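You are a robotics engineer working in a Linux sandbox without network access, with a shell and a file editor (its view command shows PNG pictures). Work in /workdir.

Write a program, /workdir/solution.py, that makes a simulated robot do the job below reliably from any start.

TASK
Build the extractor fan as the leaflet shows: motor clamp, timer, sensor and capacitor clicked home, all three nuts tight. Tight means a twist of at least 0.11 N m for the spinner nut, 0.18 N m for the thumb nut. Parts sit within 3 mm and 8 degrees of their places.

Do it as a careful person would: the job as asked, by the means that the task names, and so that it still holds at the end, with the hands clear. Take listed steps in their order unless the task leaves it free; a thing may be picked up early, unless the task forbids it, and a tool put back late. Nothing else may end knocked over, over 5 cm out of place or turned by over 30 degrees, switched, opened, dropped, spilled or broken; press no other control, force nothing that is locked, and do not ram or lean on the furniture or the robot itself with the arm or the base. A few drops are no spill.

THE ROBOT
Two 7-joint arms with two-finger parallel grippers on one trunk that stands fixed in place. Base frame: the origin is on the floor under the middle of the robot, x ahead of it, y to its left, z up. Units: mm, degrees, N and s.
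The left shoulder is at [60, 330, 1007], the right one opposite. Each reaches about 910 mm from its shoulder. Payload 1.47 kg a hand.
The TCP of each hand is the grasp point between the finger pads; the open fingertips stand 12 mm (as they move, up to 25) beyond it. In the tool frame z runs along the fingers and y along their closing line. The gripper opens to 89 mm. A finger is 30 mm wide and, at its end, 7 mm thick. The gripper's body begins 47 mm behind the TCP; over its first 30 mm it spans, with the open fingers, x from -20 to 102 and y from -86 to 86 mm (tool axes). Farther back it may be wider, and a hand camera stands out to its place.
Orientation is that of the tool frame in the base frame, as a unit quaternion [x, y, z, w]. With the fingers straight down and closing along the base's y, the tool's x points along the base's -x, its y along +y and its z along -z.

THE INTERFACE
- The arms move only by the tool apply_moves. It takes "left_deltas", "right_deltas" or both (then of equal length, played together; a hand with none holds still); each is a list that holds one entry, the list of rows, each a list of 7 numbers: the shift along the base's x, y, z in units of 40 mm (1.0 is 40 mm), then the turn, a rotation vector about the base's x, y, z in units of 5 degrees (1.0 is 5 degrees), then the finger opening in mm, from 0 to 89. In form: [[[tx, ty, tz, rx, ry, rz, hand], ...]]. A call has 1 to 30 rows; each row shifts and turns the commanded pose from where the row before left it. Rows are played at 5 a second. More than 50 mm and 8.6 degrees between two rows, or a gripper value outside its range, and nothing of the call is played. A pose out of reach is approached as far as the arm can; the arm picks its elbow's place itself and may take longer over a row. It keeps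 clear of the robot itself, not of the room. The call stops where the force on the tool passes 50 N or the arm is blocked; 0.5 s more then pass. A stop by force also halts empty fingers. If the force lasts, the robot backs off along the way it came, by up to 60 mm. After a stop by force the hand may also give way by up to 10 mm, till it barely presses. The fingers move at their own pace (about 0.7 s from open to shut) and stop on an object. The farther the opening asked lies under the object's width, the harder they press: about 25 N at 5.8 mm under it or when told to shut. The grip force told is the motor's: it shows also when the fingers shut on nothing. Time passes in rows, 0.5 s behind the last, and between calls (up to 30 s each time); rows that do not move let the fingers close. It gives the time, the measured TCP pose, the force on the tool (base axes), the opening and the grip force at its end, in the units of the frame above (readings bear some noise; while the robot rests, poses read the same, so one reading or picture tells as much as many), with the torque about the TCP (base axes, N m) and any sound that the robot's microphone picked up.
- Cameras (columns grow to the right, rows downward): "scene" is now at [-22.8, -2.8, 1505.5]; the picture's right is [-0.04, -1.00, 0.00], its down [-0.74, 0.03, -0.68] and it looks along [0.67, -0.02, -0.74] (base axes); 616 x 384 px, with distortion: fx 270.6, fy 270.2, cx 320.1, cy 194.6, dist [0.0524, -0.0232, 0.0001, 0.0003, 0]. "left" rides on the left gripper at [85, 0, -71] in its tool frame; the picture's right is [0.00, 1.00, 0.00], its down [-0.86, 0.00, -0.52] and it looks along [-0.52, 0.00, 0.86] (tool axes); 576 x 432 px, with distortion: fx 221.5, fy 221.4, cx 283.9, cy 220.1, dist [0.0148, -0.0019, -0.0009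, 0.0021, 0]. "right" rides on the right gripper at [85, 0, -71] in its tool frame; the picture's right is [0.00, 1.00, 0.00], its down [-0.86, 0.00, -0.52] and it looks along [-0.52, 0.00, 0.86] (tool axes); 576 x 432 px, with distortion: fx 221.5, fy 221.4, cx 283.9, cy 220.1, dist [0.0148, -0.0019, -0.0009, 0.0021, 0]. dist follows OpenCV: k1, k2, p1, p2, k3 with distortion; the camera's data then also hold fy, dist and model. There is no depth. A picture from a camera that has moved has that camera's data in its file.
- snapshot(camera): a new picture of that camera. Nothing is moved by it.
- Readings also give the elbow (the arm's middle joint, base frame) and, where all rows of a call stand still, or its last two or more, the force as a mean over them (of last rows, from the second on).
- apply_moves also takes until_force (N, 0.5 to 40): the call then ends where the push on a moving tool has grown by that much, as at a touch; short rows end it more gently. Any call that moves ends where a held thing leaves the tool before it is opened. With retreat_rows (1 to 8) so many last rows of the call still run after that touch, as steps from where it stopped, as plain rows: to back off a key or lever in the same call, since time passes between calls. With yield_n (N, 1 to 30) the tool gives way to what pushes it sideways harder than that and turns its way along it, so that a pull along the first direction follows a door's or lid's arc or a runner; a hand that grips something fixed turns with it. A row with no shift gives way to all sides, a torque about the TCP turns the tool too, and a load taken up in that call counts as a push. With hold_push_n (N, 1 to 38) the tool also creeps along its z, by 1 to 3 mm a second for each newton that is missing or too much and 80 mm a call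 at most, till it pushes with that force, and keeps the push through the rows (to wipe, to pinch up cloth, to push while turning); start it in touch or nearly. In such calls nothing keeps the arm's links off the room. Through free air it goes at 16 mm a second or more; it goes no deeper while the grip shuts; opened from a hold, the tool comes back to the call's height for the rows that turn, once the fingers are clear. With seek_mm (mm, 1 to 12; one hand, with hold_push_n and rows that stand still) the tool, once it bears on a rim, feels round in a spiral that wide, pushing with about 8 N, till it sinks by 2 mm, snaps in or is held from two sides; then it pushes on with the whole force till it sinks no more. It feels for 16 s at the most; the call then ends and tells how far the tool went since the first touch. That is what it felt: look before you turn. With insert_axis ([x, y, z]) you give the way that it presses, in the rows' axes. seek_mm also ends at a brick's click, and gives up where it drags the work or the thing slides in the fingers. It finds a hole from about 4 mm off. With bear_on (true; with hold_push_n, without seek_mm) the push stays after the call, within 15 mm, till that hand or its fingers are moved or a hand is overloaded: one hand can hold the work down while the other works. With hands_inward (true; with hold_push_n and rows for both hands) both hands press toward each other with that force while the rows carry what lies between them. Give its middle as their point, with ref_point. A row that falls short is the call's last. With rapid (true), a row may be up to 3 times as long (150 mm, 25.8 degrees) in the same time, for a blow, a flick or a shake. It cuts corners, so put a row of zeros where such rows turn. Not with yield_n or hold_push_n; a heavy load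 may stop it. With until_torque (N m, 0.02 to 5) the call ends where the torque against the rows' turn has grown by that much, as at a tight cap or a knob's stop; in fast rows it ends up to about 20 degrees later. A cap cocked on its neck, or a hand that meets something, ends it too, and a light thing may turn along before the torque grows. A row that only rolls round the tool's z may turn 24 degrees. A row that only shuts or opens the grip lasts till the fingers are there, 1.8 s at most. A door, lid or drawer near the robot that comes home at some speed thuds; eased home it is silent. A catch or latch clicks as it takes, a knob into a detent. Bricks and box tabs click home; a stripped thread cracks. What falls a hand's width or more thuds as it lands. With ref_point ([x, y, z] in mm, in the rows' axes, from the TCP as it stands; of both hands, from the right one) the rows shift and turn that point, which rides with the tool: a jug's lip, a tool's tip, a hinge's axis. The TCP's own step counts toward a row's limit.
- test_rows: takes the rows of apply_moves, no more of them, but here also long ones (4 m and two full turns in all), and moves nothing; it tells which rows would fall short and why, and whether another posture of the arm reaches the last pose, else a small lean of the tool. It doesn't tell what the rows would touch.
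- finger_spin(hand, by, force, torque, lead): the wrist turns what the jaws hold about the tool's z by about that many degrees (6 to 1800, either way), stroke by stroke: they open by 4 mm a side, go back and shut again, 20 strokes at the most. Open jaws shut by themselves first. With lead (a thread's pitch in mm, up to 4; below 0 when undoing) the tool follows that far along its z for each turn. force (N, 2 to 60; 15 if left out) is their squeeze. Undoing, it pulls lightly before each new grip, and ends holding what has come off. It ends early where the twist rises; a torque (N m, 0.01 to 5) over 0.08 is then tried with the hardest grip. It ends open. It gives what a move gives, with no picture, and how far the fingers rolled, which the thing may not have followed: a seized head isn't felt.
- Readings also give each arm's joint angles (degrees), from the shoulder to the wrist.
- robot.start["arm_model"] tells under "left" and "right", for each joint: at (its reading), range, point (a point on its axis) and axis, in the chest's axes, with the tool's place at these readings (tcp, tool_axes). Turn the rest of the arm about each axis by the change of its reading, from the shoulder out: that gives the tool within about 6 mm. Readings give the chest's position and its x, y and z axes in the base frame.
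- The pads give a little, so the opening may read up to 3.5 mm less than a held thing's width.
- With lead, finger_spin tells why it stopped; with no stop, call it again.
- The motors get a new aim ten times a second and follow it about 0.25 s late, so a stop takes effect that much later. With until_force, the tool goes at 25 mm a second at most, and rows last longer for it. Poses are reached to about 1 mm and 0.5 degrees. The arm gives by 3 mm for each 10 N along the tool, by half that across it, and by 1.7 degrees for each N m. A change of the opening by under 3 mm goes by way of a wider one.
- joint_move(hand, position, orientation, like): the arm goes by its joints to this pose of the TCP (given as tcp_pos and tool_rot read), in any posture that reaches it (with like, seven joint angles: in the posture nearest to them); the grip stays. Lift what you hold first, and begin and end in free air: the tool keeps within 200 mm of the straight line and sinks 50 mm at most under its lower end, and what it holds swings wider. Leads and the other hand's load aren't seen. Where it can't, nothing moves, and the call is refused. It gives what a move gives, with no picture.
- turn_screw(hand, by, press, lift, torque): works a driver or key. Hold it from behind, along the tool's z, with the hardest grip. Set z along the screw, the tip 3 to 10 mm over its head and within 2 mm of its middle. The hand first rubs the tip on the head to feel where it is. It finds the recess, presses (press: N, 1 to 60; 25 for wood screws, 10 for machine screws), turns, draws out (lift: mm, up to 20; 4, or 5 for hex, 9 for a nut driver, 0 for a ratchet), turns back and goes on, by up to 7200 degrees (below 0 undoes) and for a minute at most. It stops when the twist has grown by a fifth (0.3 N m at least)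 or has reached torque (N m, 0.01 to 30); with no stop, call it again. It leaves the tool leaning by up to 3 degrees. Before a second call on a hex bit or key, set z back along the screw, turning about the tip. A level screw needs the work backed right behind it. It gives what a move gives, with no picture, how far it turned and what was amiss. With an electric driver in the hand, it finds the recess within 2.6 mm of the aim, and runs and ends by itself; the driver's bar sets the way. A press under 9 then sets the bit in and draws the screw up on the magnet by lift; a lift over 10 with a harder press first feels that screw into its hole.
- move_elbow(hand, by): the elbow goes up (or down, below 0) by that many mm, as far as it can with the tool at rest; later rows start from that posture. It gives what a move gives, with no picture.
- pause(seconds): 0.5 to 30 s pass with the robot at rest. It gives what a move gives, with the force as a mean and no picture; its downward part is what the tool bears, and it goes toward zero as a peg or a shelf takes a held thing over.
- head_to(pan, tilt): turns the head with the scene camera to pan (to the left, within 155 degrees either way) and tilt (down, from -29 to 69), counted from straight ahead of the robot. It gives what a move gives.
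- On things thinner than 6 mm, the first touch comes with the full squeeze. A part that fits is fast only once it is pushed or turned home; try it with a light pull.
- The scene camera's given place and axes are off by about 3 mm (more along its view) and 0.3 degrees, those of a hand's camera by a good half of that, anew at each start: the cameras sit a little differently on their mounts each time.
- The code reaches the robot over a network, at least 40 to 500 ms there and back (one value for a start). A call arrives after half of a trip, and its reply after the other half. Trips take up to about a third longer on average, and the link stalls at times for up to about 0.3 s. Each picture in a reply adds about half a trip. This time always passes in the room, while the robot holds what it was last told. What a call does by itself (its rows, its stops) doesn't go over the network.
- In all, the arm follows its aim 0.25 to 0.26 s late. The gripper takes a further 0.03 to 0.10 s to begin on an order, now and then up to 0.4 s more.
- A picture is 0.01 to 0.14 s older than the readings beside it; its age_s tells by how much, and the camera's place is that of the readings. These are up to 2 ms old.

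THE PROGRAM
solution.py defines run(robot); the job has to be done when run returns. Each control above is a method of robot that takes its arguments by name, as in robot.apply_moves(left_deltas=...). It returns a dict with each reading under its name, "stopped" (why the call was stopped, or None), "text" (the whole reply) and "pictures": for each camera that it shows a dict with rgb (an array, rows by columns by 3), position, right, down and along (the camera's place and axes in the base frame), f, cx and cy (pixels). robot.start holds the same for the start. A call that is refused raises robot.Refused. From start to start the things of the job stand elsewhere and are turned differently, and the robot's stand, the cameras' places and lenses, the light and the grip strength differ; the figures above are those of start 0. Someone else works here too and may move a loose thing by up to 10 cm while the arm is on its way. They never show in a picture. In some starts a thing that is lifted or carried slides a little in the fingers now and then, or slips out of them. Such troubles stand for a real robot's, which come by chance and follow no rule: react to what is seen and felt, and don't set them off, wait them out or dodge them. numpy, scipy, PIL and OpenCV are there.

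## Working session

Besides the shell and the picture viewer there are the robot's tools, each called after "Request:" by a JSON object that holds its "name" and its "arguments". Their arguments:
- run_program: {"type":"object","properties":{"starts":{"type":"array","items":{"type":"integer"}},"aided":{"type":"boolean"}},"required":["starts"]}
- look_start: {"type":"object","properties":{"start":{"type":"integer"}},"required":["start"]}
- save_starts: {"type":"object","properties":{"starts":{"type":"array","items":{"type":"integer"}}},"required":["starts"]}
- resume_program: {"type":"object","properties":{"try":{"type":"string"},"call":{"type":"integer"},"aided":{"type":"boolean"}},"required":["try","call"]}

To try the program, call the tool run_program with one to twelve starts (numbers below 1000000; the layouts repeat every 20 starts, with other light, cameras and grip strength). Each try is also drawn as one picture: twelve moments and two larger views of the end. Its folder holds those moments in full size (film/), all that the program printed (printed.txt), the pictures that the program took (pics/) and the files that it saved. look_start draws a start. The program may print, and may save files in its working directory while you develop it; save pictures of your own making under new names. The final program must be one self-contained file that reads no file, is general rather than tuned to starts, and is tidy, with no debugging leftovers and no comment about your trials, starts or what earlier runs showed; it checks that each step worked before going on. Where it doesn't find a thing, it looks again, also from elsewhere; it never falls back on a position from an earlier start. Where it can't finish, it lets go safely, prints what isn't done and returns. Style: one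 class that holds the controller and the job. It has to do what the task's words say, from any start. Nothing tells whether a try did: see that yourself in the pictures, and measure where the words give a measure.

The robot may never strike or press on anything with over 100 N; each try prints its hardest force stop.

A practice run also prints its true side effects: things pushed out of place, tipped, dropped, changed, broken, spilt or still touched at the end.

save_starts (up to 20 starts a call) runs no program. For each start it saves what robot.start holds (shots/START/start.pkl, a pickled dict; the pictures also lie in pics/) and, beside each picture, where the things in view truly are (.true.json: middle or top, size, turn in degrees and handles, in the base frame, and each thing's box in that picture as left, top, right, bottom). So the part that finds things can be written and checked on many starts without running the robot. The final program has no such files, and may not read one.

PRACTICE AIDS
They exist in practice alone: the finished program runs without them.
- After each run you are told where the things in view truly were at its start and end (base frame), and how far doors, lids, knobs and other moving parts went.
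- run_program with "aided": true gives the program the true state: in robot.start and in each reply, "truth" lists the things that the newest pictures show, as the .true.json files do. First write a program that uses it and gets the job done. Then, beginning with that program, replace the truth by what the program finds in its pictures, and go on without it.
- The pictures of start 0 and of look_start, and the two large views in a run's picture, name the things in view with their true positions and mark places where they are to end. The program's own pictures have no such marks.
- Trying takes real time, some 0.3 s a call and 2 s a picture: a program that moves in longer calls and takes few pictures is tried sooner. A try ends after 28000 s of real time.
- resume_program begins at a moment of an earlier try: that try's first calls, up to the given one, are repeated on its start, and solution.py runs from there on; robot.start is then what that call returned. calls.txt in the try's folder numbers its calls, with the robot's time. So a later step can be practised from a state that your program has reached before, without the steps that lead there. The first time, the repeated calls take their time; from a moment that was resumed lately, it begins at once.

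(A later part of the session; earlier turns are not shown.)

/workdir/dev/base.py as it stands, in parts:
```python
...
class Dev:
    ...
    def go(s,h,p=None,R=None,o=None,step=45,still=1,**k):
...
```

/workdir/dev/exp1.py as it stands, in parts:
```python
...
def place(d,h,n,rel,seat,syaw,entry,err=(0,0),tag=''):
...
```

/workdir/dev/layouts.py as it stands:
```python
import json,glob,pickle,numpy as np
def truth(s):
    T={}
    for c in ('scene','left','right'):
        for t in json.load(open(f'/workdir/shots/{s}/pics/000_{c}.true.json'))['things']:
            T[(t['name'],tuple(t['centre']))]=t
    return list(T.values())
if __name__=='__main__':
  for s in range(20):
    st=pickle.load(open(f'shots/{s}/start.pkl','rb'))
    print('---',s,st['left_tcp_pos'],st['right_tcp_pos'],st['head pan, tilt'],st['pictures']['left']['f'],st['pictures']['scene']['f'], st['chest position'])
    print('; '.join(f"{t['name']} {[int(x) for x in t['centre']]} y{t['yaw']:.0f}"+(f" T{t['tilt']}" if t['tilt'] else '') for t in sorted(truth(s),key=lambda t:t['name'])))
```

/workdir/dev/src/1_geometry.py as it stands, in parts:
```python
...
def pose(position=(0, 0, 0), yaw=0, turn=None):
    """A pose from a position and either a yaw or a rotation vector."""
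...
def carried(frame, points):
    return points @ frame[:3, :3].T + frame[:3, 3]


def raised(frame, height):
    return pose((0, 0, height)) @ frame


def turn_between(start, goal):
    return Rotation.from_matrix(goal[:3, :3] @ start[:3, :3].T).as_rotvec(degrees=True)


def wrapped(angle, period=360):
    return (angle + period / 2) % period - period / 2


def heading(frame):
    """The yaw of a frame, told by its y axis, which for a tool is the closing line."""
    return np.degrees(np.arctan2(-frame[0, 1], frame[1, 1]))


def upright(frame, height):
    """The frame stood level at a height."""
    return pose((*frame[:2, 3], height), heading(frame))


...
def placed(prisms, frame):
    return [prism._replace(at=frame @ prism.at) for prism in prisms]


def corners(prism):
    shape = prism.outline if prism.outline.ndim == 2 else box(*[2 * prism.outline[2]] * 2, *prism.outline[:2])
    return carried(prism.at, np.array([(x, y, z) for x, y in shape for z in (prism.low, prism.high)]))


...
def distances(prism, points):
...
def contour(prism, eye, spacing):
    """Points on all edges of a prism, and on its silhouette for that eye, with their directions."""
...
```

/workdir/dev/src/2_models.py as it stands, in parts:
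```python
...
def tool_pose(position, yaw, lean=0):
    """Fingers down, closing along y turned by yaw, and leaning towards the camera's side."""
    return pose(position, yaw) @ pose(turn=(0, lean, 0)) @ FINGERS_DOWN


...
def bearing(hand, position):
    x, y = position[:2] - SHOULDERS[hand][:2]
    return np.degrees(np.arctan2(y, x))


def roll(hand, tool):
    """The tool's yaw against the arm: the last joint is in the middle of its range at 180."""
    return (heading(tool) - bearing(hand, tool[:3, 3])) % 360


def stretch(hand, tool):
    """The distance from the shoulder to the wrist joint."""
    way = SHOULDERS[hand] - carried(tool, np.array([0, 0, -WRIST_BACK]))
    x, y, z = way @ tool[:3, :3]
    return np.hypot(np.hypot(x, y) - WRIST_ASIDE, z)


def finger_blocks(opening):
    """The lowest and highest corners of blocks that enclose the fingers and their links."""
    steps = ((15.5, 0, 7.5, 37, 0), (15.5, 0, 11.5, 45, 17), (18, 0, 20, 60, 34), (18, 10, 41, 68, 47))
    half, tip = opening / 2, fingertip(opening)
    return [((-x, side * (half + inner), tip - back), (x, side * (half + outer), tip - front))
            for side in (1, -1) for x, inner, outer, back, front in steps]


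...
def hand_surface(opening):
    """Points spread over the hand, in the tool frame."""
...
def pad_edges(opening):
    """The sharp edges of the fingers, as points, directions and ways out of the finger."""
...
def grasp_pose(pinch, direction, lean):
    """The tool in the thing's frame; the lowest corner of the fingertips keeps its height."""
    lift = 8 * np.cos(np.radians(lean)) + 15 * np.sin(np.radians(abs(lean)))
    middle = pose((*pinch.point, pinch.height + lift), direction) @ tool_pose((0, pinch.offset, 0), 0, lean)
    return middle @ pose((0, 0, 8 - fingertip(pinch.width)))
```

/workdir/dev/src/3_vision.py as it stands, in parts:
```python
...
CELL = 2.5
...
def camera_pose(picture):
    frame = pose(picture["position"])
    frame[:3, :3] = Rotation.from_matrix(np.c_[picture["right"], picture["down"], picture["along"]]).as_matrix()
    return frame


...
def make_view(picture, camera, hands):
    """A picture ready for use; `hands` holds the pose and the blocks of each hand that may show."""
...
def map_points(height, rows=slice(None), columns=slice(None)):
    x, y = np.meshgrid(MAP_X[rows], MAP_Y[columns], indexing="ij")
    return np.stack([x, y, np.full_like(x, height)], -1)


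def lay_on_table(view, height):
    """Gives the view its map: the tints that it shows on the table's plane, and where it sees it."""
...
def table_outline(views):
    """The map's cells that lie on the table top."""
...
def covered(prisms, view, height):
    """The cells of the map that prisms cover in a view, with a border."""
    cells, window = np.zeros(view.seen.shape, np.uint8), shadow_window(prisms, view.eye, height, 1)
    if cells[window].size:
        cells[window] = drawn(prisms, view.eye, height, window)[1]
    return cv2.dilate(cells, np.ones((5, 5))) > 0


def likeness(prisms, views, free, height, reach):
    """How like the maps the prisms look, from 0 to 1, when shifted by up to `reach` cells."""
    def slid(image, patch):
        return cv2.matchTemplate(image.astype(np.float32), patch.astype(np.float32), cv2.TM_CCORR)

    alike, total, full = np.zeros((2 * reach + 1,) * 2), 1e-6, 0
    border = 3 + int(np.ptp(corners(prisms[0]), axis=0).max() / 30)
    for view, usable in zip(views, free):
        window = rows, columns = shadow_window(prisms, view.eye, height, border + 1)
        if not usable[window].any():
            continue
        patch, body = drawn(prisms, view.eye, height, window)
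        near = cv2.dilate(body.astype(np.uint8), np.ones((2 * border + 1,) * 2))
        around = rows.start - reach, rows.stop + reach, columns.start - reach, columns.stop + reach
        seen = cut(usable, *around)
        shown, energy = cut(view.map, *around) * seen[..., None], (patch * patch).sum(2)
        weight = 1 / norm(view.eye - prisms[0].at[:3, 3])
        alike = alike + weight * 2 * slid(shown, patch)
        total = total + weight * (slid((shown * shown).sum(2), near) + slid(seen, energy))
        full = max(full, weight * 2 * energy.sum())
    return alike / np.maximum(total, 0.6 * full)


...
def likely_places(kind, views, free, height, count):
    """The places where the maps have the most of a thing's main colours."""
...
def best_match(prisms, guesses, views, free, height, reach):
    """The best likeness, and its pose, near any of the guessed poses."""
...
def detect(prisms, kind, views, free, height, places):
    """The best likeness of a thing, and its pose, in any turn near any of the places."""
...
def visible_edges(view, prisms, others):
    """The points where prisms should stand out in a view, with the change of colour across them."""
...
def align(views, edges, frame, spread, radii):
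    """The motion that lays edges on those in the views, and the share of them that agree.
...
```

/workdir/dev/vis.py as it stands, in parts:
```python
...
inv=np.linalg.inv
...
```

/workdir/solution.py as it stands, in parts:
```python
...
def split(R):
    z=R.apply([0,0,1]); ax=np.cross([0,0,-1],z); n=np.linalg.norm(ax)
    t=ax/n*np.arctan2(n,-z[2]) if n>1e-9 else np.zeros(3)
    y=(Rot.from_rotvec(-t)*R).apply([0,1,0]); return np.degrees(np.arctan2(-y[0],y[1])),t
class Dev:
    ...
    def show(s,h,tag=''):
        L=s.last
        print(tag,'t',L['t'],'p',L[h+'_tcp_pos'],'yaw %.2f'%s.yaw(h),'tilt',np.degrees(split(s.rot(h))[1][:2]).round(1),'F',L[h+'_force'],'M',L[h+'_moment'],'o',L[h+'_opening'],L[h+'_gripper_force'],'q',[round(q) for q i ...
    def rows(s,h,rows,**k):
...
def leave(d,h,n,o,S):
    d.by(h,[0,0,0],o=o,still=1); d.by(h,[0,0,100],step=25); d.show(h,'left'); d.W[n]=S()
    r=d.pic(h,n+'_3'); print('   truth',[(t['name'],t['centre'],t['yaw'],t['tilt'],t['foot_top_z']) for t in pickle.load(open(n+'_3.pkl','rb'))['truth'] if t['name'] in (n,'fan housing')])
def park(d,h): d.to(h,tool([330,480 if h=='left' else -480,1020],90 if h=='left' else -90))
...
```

```bash
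cd /workdir/dev/src && cat > 4_builder.py <<'E'
# ---------------------------------------------------------------- the controller and the job

TABLE_HEIGHT, TRAVEL_HEIGHT = 740, 120
PARKED = {"left": tool_pose((330, 480, 1020), 90), "right": tool_pose((330, -480, 1020), -90)}
LOOKOUTS = [(("left", 595, 260), ("right", 595, -330)), (("left", 500, 80), ("right", 520, -520)),
            (("left", 600, 450), ("right", 620, -130))]
SEAT_LEANS, TABLE_LEANS = (0, 8, 16), (0, 8, 16, 24, 32, 40, 48)
FEELING = [(0, 0), (0, 0), (1, 0), (-1, 0), (0, 1), (0, -1), (2, 0), (-2, 0),
           (1.3, 1.3), (-1.3, -1.3), (1.3, -1.3), (-1.3, 1.3), (3, 0), (-3, 0)]

# One move of a thing: by which hand, held how (the tool in the thing's frame), and to which pose.
Plan = namedtuple("Plan", "name hand pinch grasp goal")


class FanBuilder:
    """Drives the robot and builds the fan. A step that goes wrong raises RuntimeError."""

    def __init__(self, robot):
        self.robot, self.readings = robot, robot.start
        self.opening = dict.fromkeys(SHOULDERS, 89)
        self.bias = {hand: (np.zeros(3), np.eye(3)) for hand in SHOULDERS}
        self.mount = {}          # each hand's camera in its tool frame
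        self.away = set(SHOULDERS)  # the hands that are not parked
        self.table = None        # the cells of the map that lie on the table
        self.loose = {}          # the poses of what stands on the table
        self.fitted = {}         # the poses in the housing of what sits in it
        self.held = None         # the plan of what is in a hand
        self.in_hand = None      # its pose in the tool frame
        self.done = []

    # ------------------------------------------------------------ moving

    def reading(self, hand):
        frame = pose(self.readings[hand + "_tcp_pos"])
        frame[:3, :3] = Rotation.from_quat(self.readings[hand + "_tool_rot"]).as_matrix()
        return frame

    def tool(self, hand):
        """The tool's pose in the frame in which its camera measures."""
        frame, (shift, turn) = self.reading(hand), self.bias[hand]
        frame[:3, 3] += shift
        frame[:3, :3] = turn @ frame[:3, :3]
        return frame

    def play(self, hand, poses, **options):
        """Leads the tool through the poses, and tells whether a touch stopped it."""
        poses = [self.tool(hand), *poses]
        rows = [[*map(float, (b[:3, 3] - a[:3, 3]) / 40), *map(float, turn_between(a, b) / 5), self.opening[hand]]
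                for a, b in zip(poses, poses[1:])]
        for first in range(0, len(rows), 30):
            self.readings = self.robot.apply_moves(**{hand + "_deltas": [rows[first:first + 30]]}, **options)
            if self.in_hand is not None and self.readings[hand + "_opening"] < self.held.pinch.width * 0.85 - 2:
                name, self.held, self.in_hand = self.held.name, None, None
                raise RuntimeError(f"the {name} slipped out of the fingers")
            if any("out of reach" in key for key in self.readings):
                raise RuntimeError(f"the {hand} arm fell short")
            if self.readings["stopped"]:
                if "until_force" not in options:
                    raise RuntimeError(f"the {hand} arm was stopped: {self.readings['stopped']}")
                return True
        return False

    def line(self, hand, start, goal, step):
        """Poses from start to goal, turning the way round that the last joint allows."""
        yaws = [bearing(hand, end[:3, 3]) + roll(hand, end) for end in (start, goal)]
        joint = self.readings[hand + "_joint angles"][6] * (1 if hand == "left" else -1)
        if norm(turn_between(start, self.tool(hand))) < 5:
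            yaws[0] += 360 * round((180 + joint - roll(hand, start)) / 360)
        if norm(turn_between(start, goal)) < 5:
            yaws[1] = yaws[0] + wrapped(yaws[1] - yaws[0])
        leans = [pose(yaw=-heading(end)) @ end for end in (start, goal)]
        shift, lean = goal[:3, 3] - start[:3, 3], turn_between(*leans)
        count = int(max(norm(shift) / step, (abs(yaws[1] - yaws[0]) + norm(lean)) / 8)) + 1
        leans[0][:3, 3] = 0
        return [pose(start[:3, 3] + share * shift, yaws[0] + share * (yaws[1] - yaws[0]))
                @ pose(turn=share * lean) @ leans[0] for share in np.arange(1, count + 1) / count]

    def bulk(self):
        """Points on the working hand's load, in the tool frame."""
        if self.in_hand is None:
            return np.zeros((0, 3))
        return np.vstack([contour(prism, np.zeros(3), 15)[:, :3]
                          for prism in placed(KINDS[self.held.name].prisms, self.in_hand)])

    def route(self, hand, start, goal, step=40):
        """A line, drawn towards the shoulder wherever it is out of reach or near the leaflet."""
        points, poses = np.vstack([hand_surface(self.opening[hand]), self.bulk()]), [start]
        leaflet = self.prisms(LEAFLET) if LEAFLET in self.loose else []
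        for tool in self.line(hand, start, goal, step):
            back = pose(yaw=bearing(hand, tool[:3, 3]))[:3, 0] * -4
            for _ in range(50):
                if stretch(hand, tool) < FULL_STRETCH and all(
                        distances(prism, carried(tool, points)).min() > 8 for prism in leaflet):
                    break
                tool = pose(back) @ tool
            jump = tool[:3, 3] - poses[-1][:3, 3]
            count = int(norm(jump) / (1.15 * step)) + 1
            poses += [pose(-jump * left / count) @ tool for left in reversed(range(count))]
        return poses[1:]

    def move(self, hand, goal, step=40, **options):
        poses = self.route(hand, self.tool(hand), goal, step)
        return self.play(hand, poses + poses[-1:], **options)

    def above(self, hand, tool):
        """The pose straight over this one in which the hand and its load pass over everything."""
        lowest = carried(tool, np.vstack([hand_surface(0), self.bulk()]))[:, 2].min()
        return raised(tool, max(0, TABLE_HEIGHT + TRAVEL_HEIGHT - lowest))

    def rise(self, hand):
        tool = self.tool(hand)
        top = self.above(hand, tool)
        if top[2, 3] > tool[2, 3] + 5:
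            self.move(hand, top, 25)

    def travel(self, hand, goal):
        """Takes a hand to the place over a goal, once the other hand is out of the way."""
        for other in self.away - {hand}:
            self.park(other)
        self.away.add(hand)
        self.rise(hand)
        if self.in_hand is None:
            self.opening[hand] = 89
        self.move(hand, self.above(hand, goal))

    def park(self, hand):
        self.rise(hand)
        self.move(hand, PARKED[hand])
        self.away.discard(hand)

    def settle(self, hand, goal, point, tolerance=0.3):
        """Works off the arm's slack, till the frame `point` in the tool lies at the goal."""
        for attempt in range(6):
            tool = self.tool(hand)
            now = tool @ point
            shift, turn = goal[:3, 3] - now[:3, 3], turn_between(now, goal)
            if attempt > 2 or norm(turn) < 0.6:
                turn[:] = 0
            if norm(shift[:2]) < tolerance and abs(shift[2]) < 1.5 and not turn.any():
                return
            gain = 1 if norm(shift) > 3 else 0.8
            aim = pose(now[:3, 3] + gain * shift, turn=gain * turn) @ pose(-now[:3, 3]) @ tool
            self.play(hand, self.line(hand, tool, aim, 15) + [aim])

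    def lower(self, hand, depth, force, step=3):
        """Goes straight down, and tells whether a touch stopped the hand."""
        tool = self.tool(hand)
        return self.play(hand, self.line(hand, tool, raised(tool, -depth), step), until_force=force)

    def grip(self, hand, opening):
        self.opening[hand] = min(89, round(opening))
        self.play(hand, [self.tool(hand)] * 2)
        return self.readings[hand + "_opening"]

    # ------------------------------------------------------------ seeing

    def prisms(self, name):
        """The prisms of a thing on the table; the housing comes with what sits in it."""
        return placed(self.model(name), self.loose[name])

    def model(self, name):
        inner = self.fitted.items() if name == HOUSING else ()
        return KINDS[name].prisms + [prism for part, seat in inner for prism in placed(PARTS[part].prisms, seat)]

    def load(self):
        if self.in_hand is None:
            return []
        return placed(KINDS[self.held.name].prisms, self.tool(self.held.hand) @ self.in_hand)

    def surroundings(self, position, reach, without=None):
        """The prisms of the things on the table near a position."""
        return [prism for name, frame in self.loose.items()
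                if name != without and norm(frame[:2, 3] - position[:2]) < reach + KINDS[name].radius
                for prism in self.prisms(name)]

    def look(self, hand):
        """A view from a hand's camera; the first one also finds that camera's true place."""
        picture = self.robot.snapshot(camera=hand)["pictures"][hand]
        tool, reading = camera_pose(picture) @ inv(CAMERA_MOUNT), self.reading(hand)
        self.bias[hand] = tool[:3, 3] - reading[:3, 3], tool[:3, :3] @ reading[:3, :3].T
        opening = self.readings[hand + "_opening"]
        if hand not in self.mount:
            def edges(_, motion):
                lines = pad_edges(opening).reshape(-1, 3, 3) @ tool[:3, :3].T
                lines[:, 0] = carried(motion, lines[:, 0] + tool[:3, 3])
                return lines.reshape(-1, 9), np.full((len(lines), 3), 50.0)

            motion, agreement = align([make_view(picture, tool @ CAMERA_MOUNT, [])], edges, tool,
                                      (3, 3, 3, 0, 0, 0), (8, 6, 3, 2, 1.5, 1.5))
            if agreement > 0.6:
                self.mount[hand] = inv(motion @ tool) @ tool @ CAMERA_MOUNT
        return make_view(picture, tool @ self.mount.get(hand, CAMERA_MOUNT), [(tool, finger_blocks(opening))])

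    def measure(self, views, prisms, guess, spread, others, frame=None, radii=(5, 3, 2, 1.5)):
        """The pose near the guess at which prisms fit the views' edges, and the share that fits."""
        motion, agreement = align(views, lambda view, moved: visible_edges(view, placed(prisms, moved @ guess), others),
                                  guess if frame is None else frame, spread, radii)
        return motion @ guess, agreement

    def refine(self, name, views, shift=4):
        """Measures a thing on the table anew, and tells whether it is about where it was."""
        kind, guess = KINDS[name], self.loose[name]
        others = self.surroundings(guess[:3, 3], kind.radius + 60, name) + self.load()
        if name == HOUSING:
            others += self.prisms(name)[len(kind.prisms):]
        spread = (shift, shift, 0, 0, 0, 0 if kind.period == ROUND else 60 * shift / kind.radius)
        found, agreement = self.measure(views, kind.prisms, guess, spread, others)
        if agreement > 0.4:
            self.loose[name] = found
        return agreement > 0.4

    def review(self, views, focus=None):
        """Checks that the things in sight are where they were, and seeks those that are not."""
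        for view in views:
            lay_on_table(view, TABLE_HEIGHT)
        if self.table is None:
            self.table = table_outline(views)
        free = [view.seen & self.table for view in views]

        def strike_out(prisms):
            for view, usable in zip(views, free):
                usable &= ~covered(prisms, view, TABLE_HEIGHT)

        if self.load():
            strike_out(self.load())
        names = [name for name in sorted(KINDS, key=lambda name: -KINDS[name].radius)
                 if name not in self.fitted and not (self.in_hand is not None and name == self.held.name)]
        for name in [name for name in names if name in self.loose]:
            if max(share_seen(self.prisms(name), *pair, TABLE_HEIGHT) for pair in zip(views, free)) > 0.6:
                score, found = best_match(self.model(name), [self.loose[name]], views, free, TABLE_HEIGHT, 4)
                if name == focus != HOUSING and score > 0.4:
                    score, found = detect(self.model(name), KINDS[name], views, free, TABLE_HEIGHT, [found[:3, 3]])
                if score < 0.55:
                    del self.loose[name]
                    continue
                if name == focus:
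                    self.loose[name] = found
            strike_out(self.prisms(name))
        for name in [name for name in names if name not in self.loose]:
            kind = KINDS[name]
            places = likely_places(kind, views, free, TABLE_HEIGHT, 2 if kind.radius > 100 else 3 if kind.radius > 40 else 7)
            score, found = detect(self.model(name), kind, views, free, TABLE_HEIGHT, places)
            if score > 0.6:
                self.loose[name] = found
                self.refine(name, views[-2:])
                strike_out(self.prisms(name))

    def survey(self, wanted):
        """Looks over the table, from more and more places, till the wanted things are found."""
        for hand in SHOULDERS:
            if hand in self.away:
                self.park(hand)
        self.readings = self.robot.head_to(pan=0, tilt=47)
        picture = self.robot.snapshot(camera="scene")["pictures"]["scene"]
        views = [make_view(picture, camera_pose(picture),
                           [(self.tool(hand), finger_blocks(89) + BODY_BLOCKS) for hand in SHOULDERS])]
        for lookouts in LOOKOUTS:
            for hand, x, y in lookouts:
                self.travel(hand, tool_pose((x, y, TABLE_HEIGHT + 330), 180, 25))
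                views.append(self.look(hand))
            self.review(views[:1] + views[-2:])
            if all(name in self.loose for name in wanted):
                return
        raise RuntimeError("not found: " + ", ".join(name for name in wanted if name not in self.loose))

    # ------------------------------------------------------------ planning

    def strain(self, hand, tool, opening, obstacles):
        """How awkward a pose of the tool is; endless if it is out of reach or meets something."""
        reach, turn = stretch(hand, raised(tool, 35)), abs(roll(hand, tool) - 180)
        if not 230 < reach < FULL_STRETCH - 3 or turn > 145:
            return np.inf
        points = carried(tool, hand_surface(min(89, round(opening))))
        cost = max(0, reach - 600) / 40 + turn / 360
        for prism, (low, high) in obstacles:
            near = points[((points > low) & (points < high)).all(1)]
            if len(near):
                gap = distances(prism, near).min() - (10 if high[2] > TABLE_HEIGHT + 200 else 0)
                cost += np.inf if gap < 2 else max(0, 12 - gap) ** 2 / 100
        return cost

    def obstacles(self, position, without=None):
        return [(prism, (corners(prism).min(0) - 25, corners(prism).max(0) + 25))
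                for prism in self.surroundings(position, 300, without)]

    def plan(self, name, start, goal, period, leans):
        """The easiest way to take a thing from start to goal, or to the goal turned by periods."""
        here, there = (self.obstacles(end[:3, 3], name) + [
            (prism, (corners(prism).min(0) - 25, corners(prism).max(0) + 25))
            for prism in placed(self.model(name), end) if name == HOUSING] for end in (start, goal))
        least, best = np.inf, None
        for lean, hand, pinch in product(leans, SHOULDERS, KINDS[name].pinches):
            if lean / 16 >= least:
                break
            grasps = {way: grasp_pose(pinch, way, lean) for way in pinch.directions}
            taking = {way: self.strain(hand, start @ grasp, pinch.width + 18, here) for way, grasp in grasps.items()}
            if min(taking.values()) >= least:
                continue
            giving = {way: self.strain(hand, goal @ grasp, pinch.width + 10, there) for way, grasp in grasps.items()}
            for first, last in product(grasps, grasps):
                cost = lean / 16 + taking[first] + giving[last]
                if (last - first) % period == 0 and cost < least:
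                    least, best = cost, Plan(name, hand, pinch, grasps[first], goal @ pose(yaw=last - first))
        return best

    def seat(self, name):
        return self.loose[HOUSING] @ pose(PARTS[name].seat)

    def plan_to_seat(self, name, start):
        return self.plan(name, start, self.seat(name), PARTS[name].period, SEAT_LEANS)

    def free_spots(self, name, start, keep_clear=()):
        """Empty places on the table for a part, the handiest for both its next moves first."""
        radius = PARTS[name].radius
        margin = cv2.distanceTransform(np.pad(self.table, 1).astype(np.uint8), cv2.DIST_L2, 3)[1:-1, 1:-1] * CELL
        spots = map_points(TABLE_HEIGHT)[::8, ::8][margin[::8, ::8] > radius + 35]
        things = [prism for other in self.loose if other != name for prism in self.prisms(other)]
        gap = np.min([distances(prism, spots + (0, 0, 3)) for prism in things + list(keep_clear)], 0) - radius
        cost = np.maximum(0, 60 - gap) / 20 + norm(spots - start[:3, 3], axis=1) / 400
        for end in (start, self.seat(name)):
            shoulder = min(SHOULDERS.values(), key=lambda shoulder: norm(shoulder - end[:3, 3]))
            cost += np.maximum(0, norm((spots - shoulder)[:, :2], axis=1) - 650) / 40
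        cost[gap < 12] = np.inf
        while np.isfinite(cost.min()):
            spot = spots[cost.argmin()]
            cost[norm(spots - spot, axis=1) < 45] = np.inf
            yield pose(spot)

    def plan_relay(self, name, keep_clear=(), onward=True):
        """A move to an empty place, from which the part can go on to its seat."""
        start = self.loose[name]
        for _, spot in zip(range(12), self.free_spots(name, start, keep_clear)):
            plan = self.plan(name, start, spot, ROUND, TABLE_LEANS)
            if plan and (not onward or self.plan_to_seat(name, plan.goal)):
                return plan
        return None

    def in_reach(self, housing):
        """Whether a hand can stand upright over every seat that is still to be worked on."""
        tools = [housing @ tool_pose(np.add(kind.seat, (0, 0, kind.pinches[0].height + 60)), 0)
                 for name, kind in PARTS.items() if name not in self.done]
        return all(min(stretch(hand, tool) for hand in SHOULDERS) < FULL_STRETCH - 8 for tool in tools)

    def in_the_way(self, sweep):
        return [name for name, frame in self.loose.items() if name in PARTS and min(
            distances(prism, raised(frame, 3)[None, :3, 3])[0] for prism in sweep) < PARTS[name].radius + 8]

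    def plan_slide(self):
        """The shortest slide that brings the housing within reach, and the floor that it sweeps."""
        start, least, best = self.loose[HOUSING], np.inf, None
        floor = [Prism(WHITE, box(216, 148), 0, 12)]
        for shift in sorted(product(range(-160, 161, 8), repeat=2), key=norm):
            if norm(shift) >= least:
                break
            goal = pose((*shift, 0)) @ start
            if self.in_reach(pose((*np.multiply(shift, 1 - 6 / max(6, norm(shift))), 0)) @ start) and self.in_reach(goal):
                sweep = [prism for share in np.linspace(0, 1, 5)
                         for prism in placed(floor, pose((*np.multiply(shift, share), 0)) @ start)]
                cost = norm(shift) + 50 * len(self.in_the_way(sweep))
                if cost < least:
                    least, best = cost, (goal, sweep)
        if best is None:
            raise RuntimeError("the housing cannot be brought within reach")
        return best

    # ------------------------------------------------------------ handling

    def take(self, plan):
        """Closes the fingers on a thing on the table, and measures how it sits in them."""
        name, hand, kind = plan.name, plan.hand, KINDS[plan.name]
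        before = self.loose[name]
        self.travel(hand, before @ plan.grasp)
        view = self.look(hand)
        self.review([view], name)
        if name not in self.loose or norm(self.loose[name][:2, 3] - before[:2, 3]) > 20 or not self.refine(name, [view]):
            raise RuntimeError(f"the {name} is not where it was")
        turn = wrapped(heading(self.loose[name]) - heading(before), kind.period) * (kind.period != ROUND)
        self.loose[name] = pose(self.loose[name][:3, 3], heading(before) + turn)
        goal = self.loose[name] @ plan.grasp
        if np.isinf(self.strain(hand, goal, plan.pinch.width + 14, self.obstacles(goal[:3, 3], name))):
            raise RuntimeError(f"the {name} has to be taken another way")
        self.opening[hand] = min(89, round(plan.pinch.width + 18))
        clear = max(corners(prism)[:, 2].max() for prism in kind.prisms) - plan.pinch.height + 12
        self.move(hand, raised(goal, clear), 25)
        self.settle(hand, raised(goal, clear), np.eye(4), 1)
        self.lower(hand, self.tool(hand)[2, 3] - goal[2, 3], 5, 5)
        if self.tool(hand)[2, 3] > goal[2, 3] + 3:
            raise RuntimeError(f"the fingers met something over the {name}")
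        self.settle(hand, goal, np.eye(4), 1)
        if abs(self.grip(hand, 0) - plan.pinch.width) > 3:
            self.grip(hand, plan.pinch.width + 18)
            raise RuntimeError(f"the fingers did not close on the {name}")
        view, tool = self.look(hand), self.tool(hand)
        guess, frame = self.loose.pop(name), upright(tool, TABLE_HEIGHT)
        centred = upright(tool @ inv(plan.grasp), TABLE_HEIGHT)
        guess = pose(frame[:3, 1] * (frame[:3, 1] @ (centred - guess)[:3, 3])) @ guess
        if len(plan.pinch.directions) < len(ANY):
            guess = pose(guess[:3, 3], heading(centred))
        spin = 3 if len(plan.pinch.directions) == len(ANY) and kind.period != ROUND else 0
        found, _ = self.measure([view], kind.prisms, guess, (1.5, 0.15, 0, 0, 0, spin),
                                self.surroundings(guess[:3, 3], 100), pose(guess[:3, 3], heading(tool)), (3, 2, 1.5))
        self.held, self.in_hand = plan, inv(tool) @ found

    def check_hold(self, view):
        """Measures the load in the fingers again, in case it has slid."""
        tool, kind = self.tool(self.held.hand), KINDS[self.held.name]
        others = self.surroundings(tool[:3, 3], 200)
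        found, agreement = self.measure([view], kind.prisms, tool @ self.in_hand, (2, 0, 2, 0, 3, 0), others, tool)
        return found, agreement

    def let_go(self, hand):
        """Opens the fingers a little, and tells the pose that the load had."""
        plan, frame = self.held, self.tool(hand) @ self.in_hand
        self.held = self.in_hand = None
        self.grip(hand, plan.pinch.width + 10)
        return frame

    def set_down(self, goal):
        """Stands the load on an empty place of the table."""
        name, hand = self.held.name, self.held.hand
        self.travel(hand, goal @ inv(self.in_hand))
        view = self.look(hand)
        self.review([view])
        self.check_hold(view)
        if min(distances(prism, raised(goal, 3)[None, :3, 3])[0]
               for prism in self.surroundings(goal[:3, 3], 1000)) < PARTS[name].radius + 5:
            raise RuntimeError(f"the place for the {name} is no longer empty")
        self.move(hand, raised(goal, 25) @ inv(self.in_hand), 25)
        if not self.lower(hand, 32, 3):
            raise RuntimeError(f"the {name} did not meet the table")
        self.loose[name] = upright(self.let_go(hand), TABLE_HEIGHT)
        self.rise(hand)

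    def relay(self, plan):
        self.take(plan)
        self.set_down(plan.goal)

    def bring_housing_near(self):
        """Slides the housing by a post till its seats are within reach."""
        goal, sweep = self.plan_slide()
        for name in self.in_the_way(sweep):
            plan = self.plan_relay(name, sweep, False)
            if plan is None:
                raise RuntimeError(f"the {name} cannot be moved out of the housing's way")
            self.relay(plan)
        plan = self.plan(HOUSING, self.loose[HOUSING], goal, 360, TABLE_LEANS)
        if plan is None:
            raise RuntimeError("the housing cannot be taken hold of")
        self.take(plan)
        tool = self.tool(plan.hand)
        shift = (goal - tool @ self.in_hand)[:2, 3]
        self.play(plan.hand, self.line(plan.hand, tool, pose((*shift, 0)) @ tool, 4), until_force=15)
        self.loose[HOUSING] = upright(self.let_go(plan.hand), TABLE_HEIGHT)
        self.rise(plan.hand)
        self.sight_housing(plan.hand)

    def sight_housing(self, hand):
        """Measures the housing from where the hand is, and gives the view."""
        view = self.look(hand)
        self.review([view], HOUSING)
        if HOUSING not in self.loose or not self.refine(HOUSING, [view]):
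            raise RuntimeError("the housing is not where it was")
        return view

    def insert(self, plan):
        """Lowers the load into its seat, feeling round if it lands on the rim, and lets it go."""
        name, hand, kind = plan.name, plan.hand, PARTS[plan.name]
        seat = pose(kind.seat, kind.period * round(heading(inv(self.loose[HOUSING]) @ plan.goal) / kind.period))

        def goal(height):
            return raised(self.loose[HOUSING] @ seat, height)

        def height():
            return (self.tool(hand) @ self.in_hand - goal(0))[2, 3]

        self.travel(hand, goal(0) @ inv(self.in_hand))
        self.check_hold(self.sight_housing(hand))
        if np.isinf(self.strain(hand, goal(0) @ inv(self.in_hand), plan.pinch.width + 6, self.obstacles(goal(0)[:3, 3]))):
            raise RuntimeError(f"the {name} has to be put in another way")
        self.move(hand, self.above(hand, goal(0) @ inv(self.in_hand)))
        self.move(hand, goal(kind.entry + 6) @ inv(self.in_hand), 5, until_force=4)
        for x, y in FEELING:
            view = self.look(hand)
            self.refine(HOUSING, [view], 2)
            self.check_hold(view)
            offset = pose(pose(yaw=heading(self.tool(hand)))[:3, :3] @ (x, y, 0))
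            self.settle(hand, offset @ goal(max(kind.entry + 2.5, height() - 4)), self.in_hand)
            touched = self.lower(hand, height() - kind.thread + 3, 3.5, 2)
            if height() < kind.thread + min(4, (kind.entry - kind.thread) * 0.6):
                break
            self.move(hand, raised(self.tool(hand), max(5, kind.entry + 5 - height())), 5)
        else:
            raise RuntimeError(f"the {name} does not go into its seat")
        if kind.clicks:
            self.click(hand)
        elif not touched:
            self.lower(hand, 6, 3.5, 2)
        self.fitted[name] = inv(self.loose[HOUSING]) @ self.let_go(hand)

    def click(self, hand):
        for force in (6, 10, 16, 24):
            if "snap" in str(self.readings.get("heard")):
                return
            self.lower(hand, 10, force, 1.5)
        raise RuntimeError("no click was heard")

    def screw(self, name):
        """Turns a nut down its thread till it is tight."""
        kind, best = PARTS[name], (np.inf, None, None)
        obstacles = self.obstacles(self.seat(name)[:3, 3])
        for hand in SHOULDERS:
            grasp = grasp_pose(kind.pinches[0], bearing(hand, self.seat(name)[:3, 3]) + 180 - heading(self.seat(name)), 0)
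            best = min(best, (stretch(hand, self.seat(name) @ grasp), hand, grasp), key=lambda option: option[0])
        _, hand, grasp = best

        def goal(height):
            return raised(self.seat(name), height) @ grasp

        self.travel(hand, goal(0))
        self.sight_housing(hand)
        height = self.fitted[name][2, 3] - kind.seat[2]
        self.opening[hand] = round(kind.pinches[0].width + 14)
        self.move(hand, goal(height + 22), 15)
        self.refine(HOUSING, [self.look(hand)], 2)
        self.settle(hand, goal(height + 22), np.eye(4), 0.6)
        self.lower(hand, self.tool(hand)[2, 3] - goal(height)[2, 3], 5, 5)
        for _ in range(6):
            self.settle(hand, goal(height), np.eye(4), 0.4)
            self.readings = self.robot.finger_spin(hand=hand, by=1000, force=15, torque=kind.torque, lead=1.0)
            height = max(0, self.tool(hand)[2, 3] - goal(0)[2, 3])
            self.fitted[name] = pose(np.add(kind.seat, (0, 0, height)))
            if self.readings["stopped"]:
                break
        if "torque asked for" not in str(self.readings["stopped"]) or height > 2.5:
            raise RuntimeError(f"the {name} did not come tight")
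        self.fitted[name] = pose(kind.seat)

    def confirm(self, name, hand):
        """Looks from above whether a part sits in its seat."""
        self.rise(hand)
        self.grip(hand, 89)
        view, kind = self.sight_housing(hand), PARTS[name]
        guess = self.loose[HOUSING] @ self.fitted.pop(name)
        found, agreement = self.measure([view], kind.prisms, guess, (1, 1, 0.5, 0, 0, 3 * (kind.period != ROUND)),
                                        self.surroundings(guess[:3, 3], 100))
        self.fitted[name] = inv(self.loose[HOUSING]) @ guess
        return inv(self.loose[HOUSING]) @ found, agreement

    # ------------------------------------------------------------ the job

    def fit(self, name):
        """Does one step of the leaflet."""
        wanted = [LEAFLET, HOUSING] + [name] * (name not in self.fitted)
        if any(thing not in self.loose for thing in wanted):
            self.survey(wanted)
        if not self.in_reach(self.loose[HOUSING]):
            self.bring_housing_near()
        if name not in self.fitted:
            plan = self.plan_to_seat(name, self.loose[name])
            if plan is None:
                plan = self.plan_relay(name)
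                if plan is None:
                    raise RuntimeError(f"no way was found to take the {name} to its seat")
                self.relay(plan)
                plan = self.plan_to_seat(name, self.loose[name])
                if plan is None:
                    raise RuntimeError(f"the {name} has to be moved once more")
            self.take(plan)
            self.insert(plan)
            self.confirm(name, plan.hand)
        if PARTS[name].torque:
            self.screw(name)

    def recover(self):
        """Frees the hands after a mishap: a load is stood on an empty place."""
        if self.in_hand is not None:
            name, hand = self.held.name, self.held.hand
            if name == HOUSING:
                self.loose[name] = upright(self.let_go(hand), TABLE_HEIGHT)
            else:
                self.rise(hand)
                start = upright(self.tool(hand) @ self.in_hand, TABLE_HEIGHT)
                for spot in self.free_spots(name, start):
                    goal = spot @ pose(yaw=heading(start))
                    if np.isfinite(self.strain(hand, goal @ inv(self.in_hand), self.held.pinch.width + 10, self.obstacles(goal[:3, 3]))):
                        self.set_down(goal)
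                        break
        for hand in self.away:
            self.rise(hand)

    def build(self):
        try:
            self.survey([LEAFLET, HOUSING])
            for name in PARTS:
                for attempt in range(6):
                    try:
                        self.recover()
                        self.fit(name)
                        self.done.append(name)
                        break
                    except (RuntimeError, self.robot.Refused) as mishap:
                        print(f"{name}: {mishap}")
                else:
                    break
            self.recover()
            for hand in list(self.away):
                self.park(hand)
        except (RuntimeError, self.robot.Refused) as mishap:
            print(mishap)
        left = [name for name in PARTS if name not in self.done]
        print("Not done: " + ", ".join(left) if left else "The fan is built.")


def run(robot):
    FanBuilder(robot).build()
E
python3 - <<'E'
p='/workdir/dev/src/3_vision.py'; s=open(p).read()
s=s.replace('''def likeness(''','''def share_seen(prisms, view, usable, height):
    cells = covered(prisms, view, height)
    return (cells & usable).sum() / max(1, cells.sum())


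def likeness(''')
open(p,'w').write(s)
E
cat > /workdir/dev/tplan.py <<'E'
import sys,glob,pickle,time; sys.path.insert(0,'/workdir/dev')
for f in sorted(glob.glob('/workdir/dev/src/[1234]_*.py')): exec(open(f).read())
from layouts import truth
TN={'fan housing':HOUSING,'fan motor':'motor','motor clamp':'motor clamp','timer module':'timer','humidity sensor':'sensor','capacitor':'capacitor','impeller':'impeller','spinner nut':'spinner nut','duct ring':'duct ring','fan grille':'grille','thumb nut':'first thumb nut','fan leaflet':LEAFLET}
LF={0:(1013,-185,-88),1:(937,-156,-78),3:(949,-96,-86),4:(928,-107,-99),5:(943,-198,-95),8:(993,-54,-100),10:(971,-168,-88),11:(944,-176,-99),13:(927,-56,-89),15:(909,-84,-85),17:(914,-21,-92),19:(988,-86,-95),2:(937,-5,-98)}
def lean(p): return int(round(np.degrees(np.arccos(np.clip(-p.grasp[2,2],-1,1)))))
class Sim(FanBuilder):
    def take(s,p): s.log.append(f"{p.name[:1]+p.name[-3:]}:{p.hand[0]}{lean(p)}"); del s.loose[p.name]
    def relay(s,p): s.take(p); s.loose[p.name]=p.goal; s.log[-1]+='>(%d,%d)'%tuple(p.goal[:2,3]); s.n+=1
    def insert(s,p): s.fitted[p.name]=inv(s.loose[HOUSING])@p.goal
    def confirm(s,*a): pass
    def screw(s,n): pass
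    def bring_housing_near(s):
        goal,sweep=s.plan_slide()
        for n in s.in_the_way(sweep): s.relay(s.plan_relay(n,sweep,False))
        p=s.plan(HOUSING,s.loose[HOUSING],goal,360,TABLE_LEANS); s.log.append('SLIDE %s%d %s'%(p.hand[0],lean(p),(goal-s.loose[HOUSING])[:2,3].round())); s.loose[HOUSING]=goal
for st in map(int,sys.argv[1:]):
    b=Sim(SimpleNamespace(start={})); b.log=[]; b.n=0; t0=time.time()
    for t in truth(st):
        n=TN[t['name']]; n='second thumb nut' if n in b.loose else n
        b.loose[n]=pose((*t['centre'][:2],740),t['yaw'])
    x,y,a=LF.get(st,(940,-100,-90)); b.loose[LEAFLET]=pose((x,y,740),a+90)
    x0=min(f[0,3]-KINDS[n].radius*.8 for n,f in b.loose.items())-20
    P=map_points(740); b.table=(P[...,0]>x0)&(P[...,1]>-750)&(P[...,1]<600)
    try:
        for n in PARTS: b.fit(n); b.done.append(n)
    except RuntimeError as e: b.log.append('FAIL '+str(e))
    print(st,'%.0fs'%(time.time()-t0),b.n,' '.join(b.log),flush=True)
E
cd /workdir; export OMP_NUM_THREADS=1; (python3 dev/tplan.py 0 1 2 3 4 5 6 7 8 9 > /tmp/p1 2>&1 & python3 dev/tplan.py 10 11 12 13 14 15 16 17 18 19 > /tmp/p2 2>&1; wait); cat /tmp/p1 /tmp/p2
```

```text
0 2s 0 mtor:r0 mamp:r16 tmer:r0 ssor:r0 ctor:r16 iler:l16 snut:l16 ding:l16 glle:r16 fnut:r16 snut:r8
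1 2s 0 mtor:r0 mamp:r0 tmer:r8 ssor:r0 ctor:r0 iler:r0 snut:r0 ding:r0 glle:r0 fnut:r0 snut:r8
2 3s 0 mtor:l0 mamp:r0 tmer:r0 ssor:r8 ctor:r0 iler:l0 snut:l0 ding:l0 glle:r0 fnut:r16 snut:r8
3 4s 1 mtor:r0 mamp:l16 tmer:r32>(650,-540) tmer:r0 ssor:r0 ctor:r16 iler:l16 snut:r0 ding:l16 glle:r0 fnut:l16 snut:r8
4 8s 2 tmer:r0>(530,-120) SLIDE r0 [-72.  24.] mtor:l0 mamp:l0 tmer:r0 ssor:l0 ctor:r0 iler:l0 snut:l24>(510,-140) snut:l0 ding:l0 glle:r0 fnut:r8 snut:r16
5 3s 1 SLIDE r0 [-16.   0.] mtor:r0 mamp:r8 tmer:r32>(690,-480) tmer:r8 ssor:r0 ctor:r0 iler:l16 snut:l16 ding:l0 glle:r0 fnut:r0 snut:r16
6 4s 0 SLIDE r0 [-8.  0.] mtor:l8 mamp:r0 tmer:r8 ssor:r0 ctor:r0 iler:l8 snut:r0 ding:r0 glle:r0 fnut:r0 snut:r8
7 5s 1 SLIDE r0 [-32.   0.] mtor:r0 mamp:r0 tmer:r0 ssor:r0 ctor:r0 iler:r0 snut:r0 ding:l0>(570,60) ding:r0 glle:r0 fnut:r8 snut:r8
8 4s 1 mtor:l0 mamp:l0 tmer:r24>(530,120) tmer:l0 ssor:r16 ctor:r8 iler:l0 snut:l0 ding:l0 glle:r8 fnut:r0 snut:r8
9 4s 0 mtor:r8 mamp:l16 tmer:r0 ssor:r0 ctor:r0 iler:r0 snut:r0 ding:l16 glle:r8 fnut:r8 snut:r8
10 6s 2 SLIDE l0 [-16. -16.] mtor:l32>(530,60) mtor:r0 mamp:l8 tmer:r0 ssor:r0 ctor:r0 iler:l8 snut:l8 ding:l40>(550,120) ding:r0 glle:r8 fnut:r8 snut:r8
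11 3s 1 mtor:r0 mamp:r0 tmer:r0 ssor:r0 ctor:r0 iler:r16 snut:r0 ding:l16 glle:r0 fnut:r8 snut:r32>(690,-460) snut:r8
12 2s 0 mtor:r0 mamp:r16 tmer:r0 ssor:r0 ctor:r0 iler:r16 snut:r0 ding:l16 glle:r16 fnut:r8 snut:r8
13 2s 0 mtor:l16 mamp:r0 tmer:r0 ssor:r16 ctor:r0 iler:r0 snut:l0 ding:l0 glle:r0 fnut:r8 snut:r8
14 4s 0 mtor:l16 mamp:r0 tmer:r0 ssor:r0 ctor:r0 iler:r0 snut:r0 ding:l0 glle:r0 fnut:r8 snut:l8
15 3s 0 mtor:r0 mamp:l8 tmer:r0 ssor:r16 ctor:r8 iler:r0 snut:l16 ding:l0 glle:r0 fnut:r8 snut:r8
16 3s 0 mtor:r0 mamp:r0 tmer:r0 ssor:r0 ctor:r0 iler:r8 snut:r8 ding:l16 glle:r0 fnut:r8 snut:r8
17 3s 0 mtor:r0 mamp:r0 tmer:r16 ssor:r0 ctor:r0 iler:r0 snut:l8 ding:l0 glle:r0 fnut:r8 snut:r8
18 2s 0 mtor:l0 mamp:l0 tmer:r0 ssor:r8 ctor:r0 iler:l0 snut:r16 ding:l0 glle:r0 fnut:r0 snut:r8
19 3s 0 SLIDE r0 [-40.   0.] mtor:r8 mamp:r0 tmer:r0 ssor:r0 ctor:r0 iler:l8 snut:l8 ding:l0 glle:r0 fnut:r8 snut:r8
```

```bash
cd /workdir/dev && cat > hooks.py <<'E'


# ================= development only =================
import pickle, time, traceback
_L = open('log.txt', 'w')
_TN = {'fan housing': HOUSING, 'fan motor': 'motor', 'motor clamp': 'motor clamp', 'timer module': 'timer', 'humidity sensor': 'sensor', 'capacitor': 'capacitor', 'impeller': 'impeller', 'spinner nut': 'spinner nut', 'duct ring': 'duct ring', 'fan grille': 'grille', 'thumb nut': 'thumb nut', 'fan leaflet': LEAFLET}
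_D = [0]
def _f(x):
    if isinstance(x, np.ndarray) and x.shape == (4, 4):
        z = x[:3, 2] * np.sign(x[2, 2])
        return '<%.1f %.1f %.1f y%.1f t%.1f>' % (*x[:3, 3], heading(x), np.degrees(np.arccos(min(1, z[2]))))
    if isinstance(x, Plan): return 'Plan(%s %s w%g g%s -> %s)' % (x.name, x.hand, x.pinch.width, _f(x.grasp), _f(x.goal))
    if isinstance(x, (float, np.floating)): return '%.2f' % x
    if isinstance(x, SimpleNamespace): return 'v%s' % getattr(x, 'n', '')
    if isinstance(x, Prism): return 'P'
    if isinstance(x, np.ndarray): return str(x.round(2).tolist()) if x.size < 8 else 'arr'
    if isinstance(x, (list, tuple)): return '[' + ' '.join(map(_f, x[:6])) + ']'
    return str(x)
def log(*a): print(' ' * _D[0] + ' '.join(map(_f, a)), file=_L, flush=True)
class Proxy:
    def __init__(s, r): s.r = r; s.start = r.start; s.Refused = r.Refused; s.n = 0; s.pic = None; s.truth = None
    def __getattr__(s, k):
        def call(**kw):
            s.n += 1; R = getattr(s.r, k)(**kw)
            if k == 'snapshot': s.pic = R['pictures'][kw['camera']]; s.truth = R.get('truth'); return R
            h = kw.get('hand') or ('left' if 'left_deltas' in kw else 'right')
            x = {a: b for a, b in R.items() if not a.startswith(('left_', 'right_', 'chest', 'head', 'truth', 'text', 'pictures', 'left joints', 'right joints')) and a != 't' and b is not None}
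            log('.%d %s t%.0f %s n%s p%s F%s M%s o%s %s' % (s.n, k[:5], R['t'], h[0], len(kw.get(h + '_deltas', [[]])[0]), R[h + '_tcp_pos'], R[h + '_force'], R[h + '_moment'][2], R[h + '_opening'], x or ''))
            return R
        return call
class Logged(FanBuilder):
    def keep(s, v, hand):
        v.n = s.robot.n; p = dict(s.robot.pic); p['rgb'] = cv2.imencode('.png', p['rgb'])[1]
        pickle.dump(dict(pic=p, hand=hand, camera=v.camera, tool=s.tool(hand) if hand in SHOULDERS else None, opening=s.readings.get(hand + '_opening'), loose=dict(s.loose), fitted=dict(s.fitted), in_hand=s.in_hand, held=s.held and (s.held.name, s.held.grasp), truth=s.robot.truth, table=None if s.table is None else np.packbits(s.table), stack=[f.name for f in traceback.extract_stack() if f.name in _W]), open('v%03d.pkl' % v.n, 'wb'))
    def look(s, hand):
        new = hand not in s.mount; v = super().look(hand); s.keep(v, hand)
        log('look', v, hand, 'bias', s.bias[hand][0], *(('mount', s.mount[hand][:3, 3] - CAMERA_MOUNT[:3, 3]) if new and hand in s.mount else ()))
        return v
    def measure(s, views, prisms, guess, spread, others, frame=None, *a):
        r = super().measure(views, prisms, guess, spread, others, frame, *a); F = guess if frame is None else frame
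        log('measure', [n for n, k in KINDS.items() if k.prisms is prisms][0], F[:3, :3].T @ (r[0] - guess)[:3, 3], F[:3, :3].T @ turn_between(guess, r[0]), r[1]); return r
    def review(s, views, focus=None):
        b = dict(s.loose); super().review(views, focus)
        for n in KINDS:
            if (n in b) != (n in s.loose) or n in b and norm((b[n] - s.loose[n])[:3, 3]) > 8: log('CHANGE', n, b.get(n), s.loose.get(n))
        for t in s.robot.truth or ():
            n = _TN[t['name']]; c = [(norm(f[:2, 3] - t['centre'][:2]), m) for m, f in s.loose.items() if m == n or n == 'thumb nut' and n in m]
            if c and min(c)[0] > 6 and t['foot_top_z'][0] < 743 or t['tilt'] > 3 and t['foot_top_z'][0] < 743: log('TRUTH differs', n, t['centre'], t['yaw'], t['tilt'])
    def lower(s, hand, *a):
        r = super().lower(hand, *a)
        if s.in_hand is not None and HOUSING in s.loose and s.held.name in PARTS:
            e = inv(s.seat(s.held.name)) @ s.tool(hand) @ s.in_hand
            if norm(e[:2, 3]) < 20: log('LOW', s.held.name, e, r)
        return r
    def confirm(s, name, hand):
        r = super().confirm(name, hand)
        log('TRUTH', [(t['name'], t['centre'], t['yaw'], t['tilt'], t['foot_top_z']) for t in s.robot.truth or () if _TN[t['name']] in (HOUSING, name) or _TN[t['name']] == name[-9:]]); return r
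_W = 'survey plan_to_seat plan_relay take set_down bring_housing_near insert click screw confirm fit sight_housing check_hold settle recover'.split()
def _wrap(k):
    f = getattr(Logged, k, None)
    if f is None: return
    def g(s, *a, **kw):
        quiet = k in ('settle', 'check_hold', 'sight_housing', 'recover', 'plan_to_seat')
        if not quiet: log('>' + k, *a)
        _D[0] += 1
        try: r = f(s, *a, **kw)
        except Exception as e:
            _D[0] -= 1; log('!' + k, repr(e)); raise
        _D[0] -= 1
        if k == 'settle': log('settled', (a[1] - s.tool(a[0]) @ a[2])[:3, 3], turn_between(s.tool(a[0]) @ a[2], a[1]))
        elif r is not None and not quiet: log('<' + k, r)
        return r
    setattr(Logged, k, g)
for _k in _W: _wrap(_k)
def run(robot):
    t0 = time.time(); b = Logged(Proxy(robot))
    try: b.build()
    except Exception: traceback.print_exc(); log(traceback.format_exc())
    log('END', b.done, 'real %.0f cpu %.0f' % (time.time() - t0, time.process_time()))
E
cat > mk.sh <<'E'
#!/bin/bash
cd /workdir/dev; cat src/[1-9]_*.py > ../solution.py
[ "$1" = final ] || cat hooks.py >> ../solution.py
python3 -m py_compile ../solution.py && wc -l ../solution.py
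E
chmod +x mk.sh; ./mk.sh
```

```text
1270 ../solution.py
```

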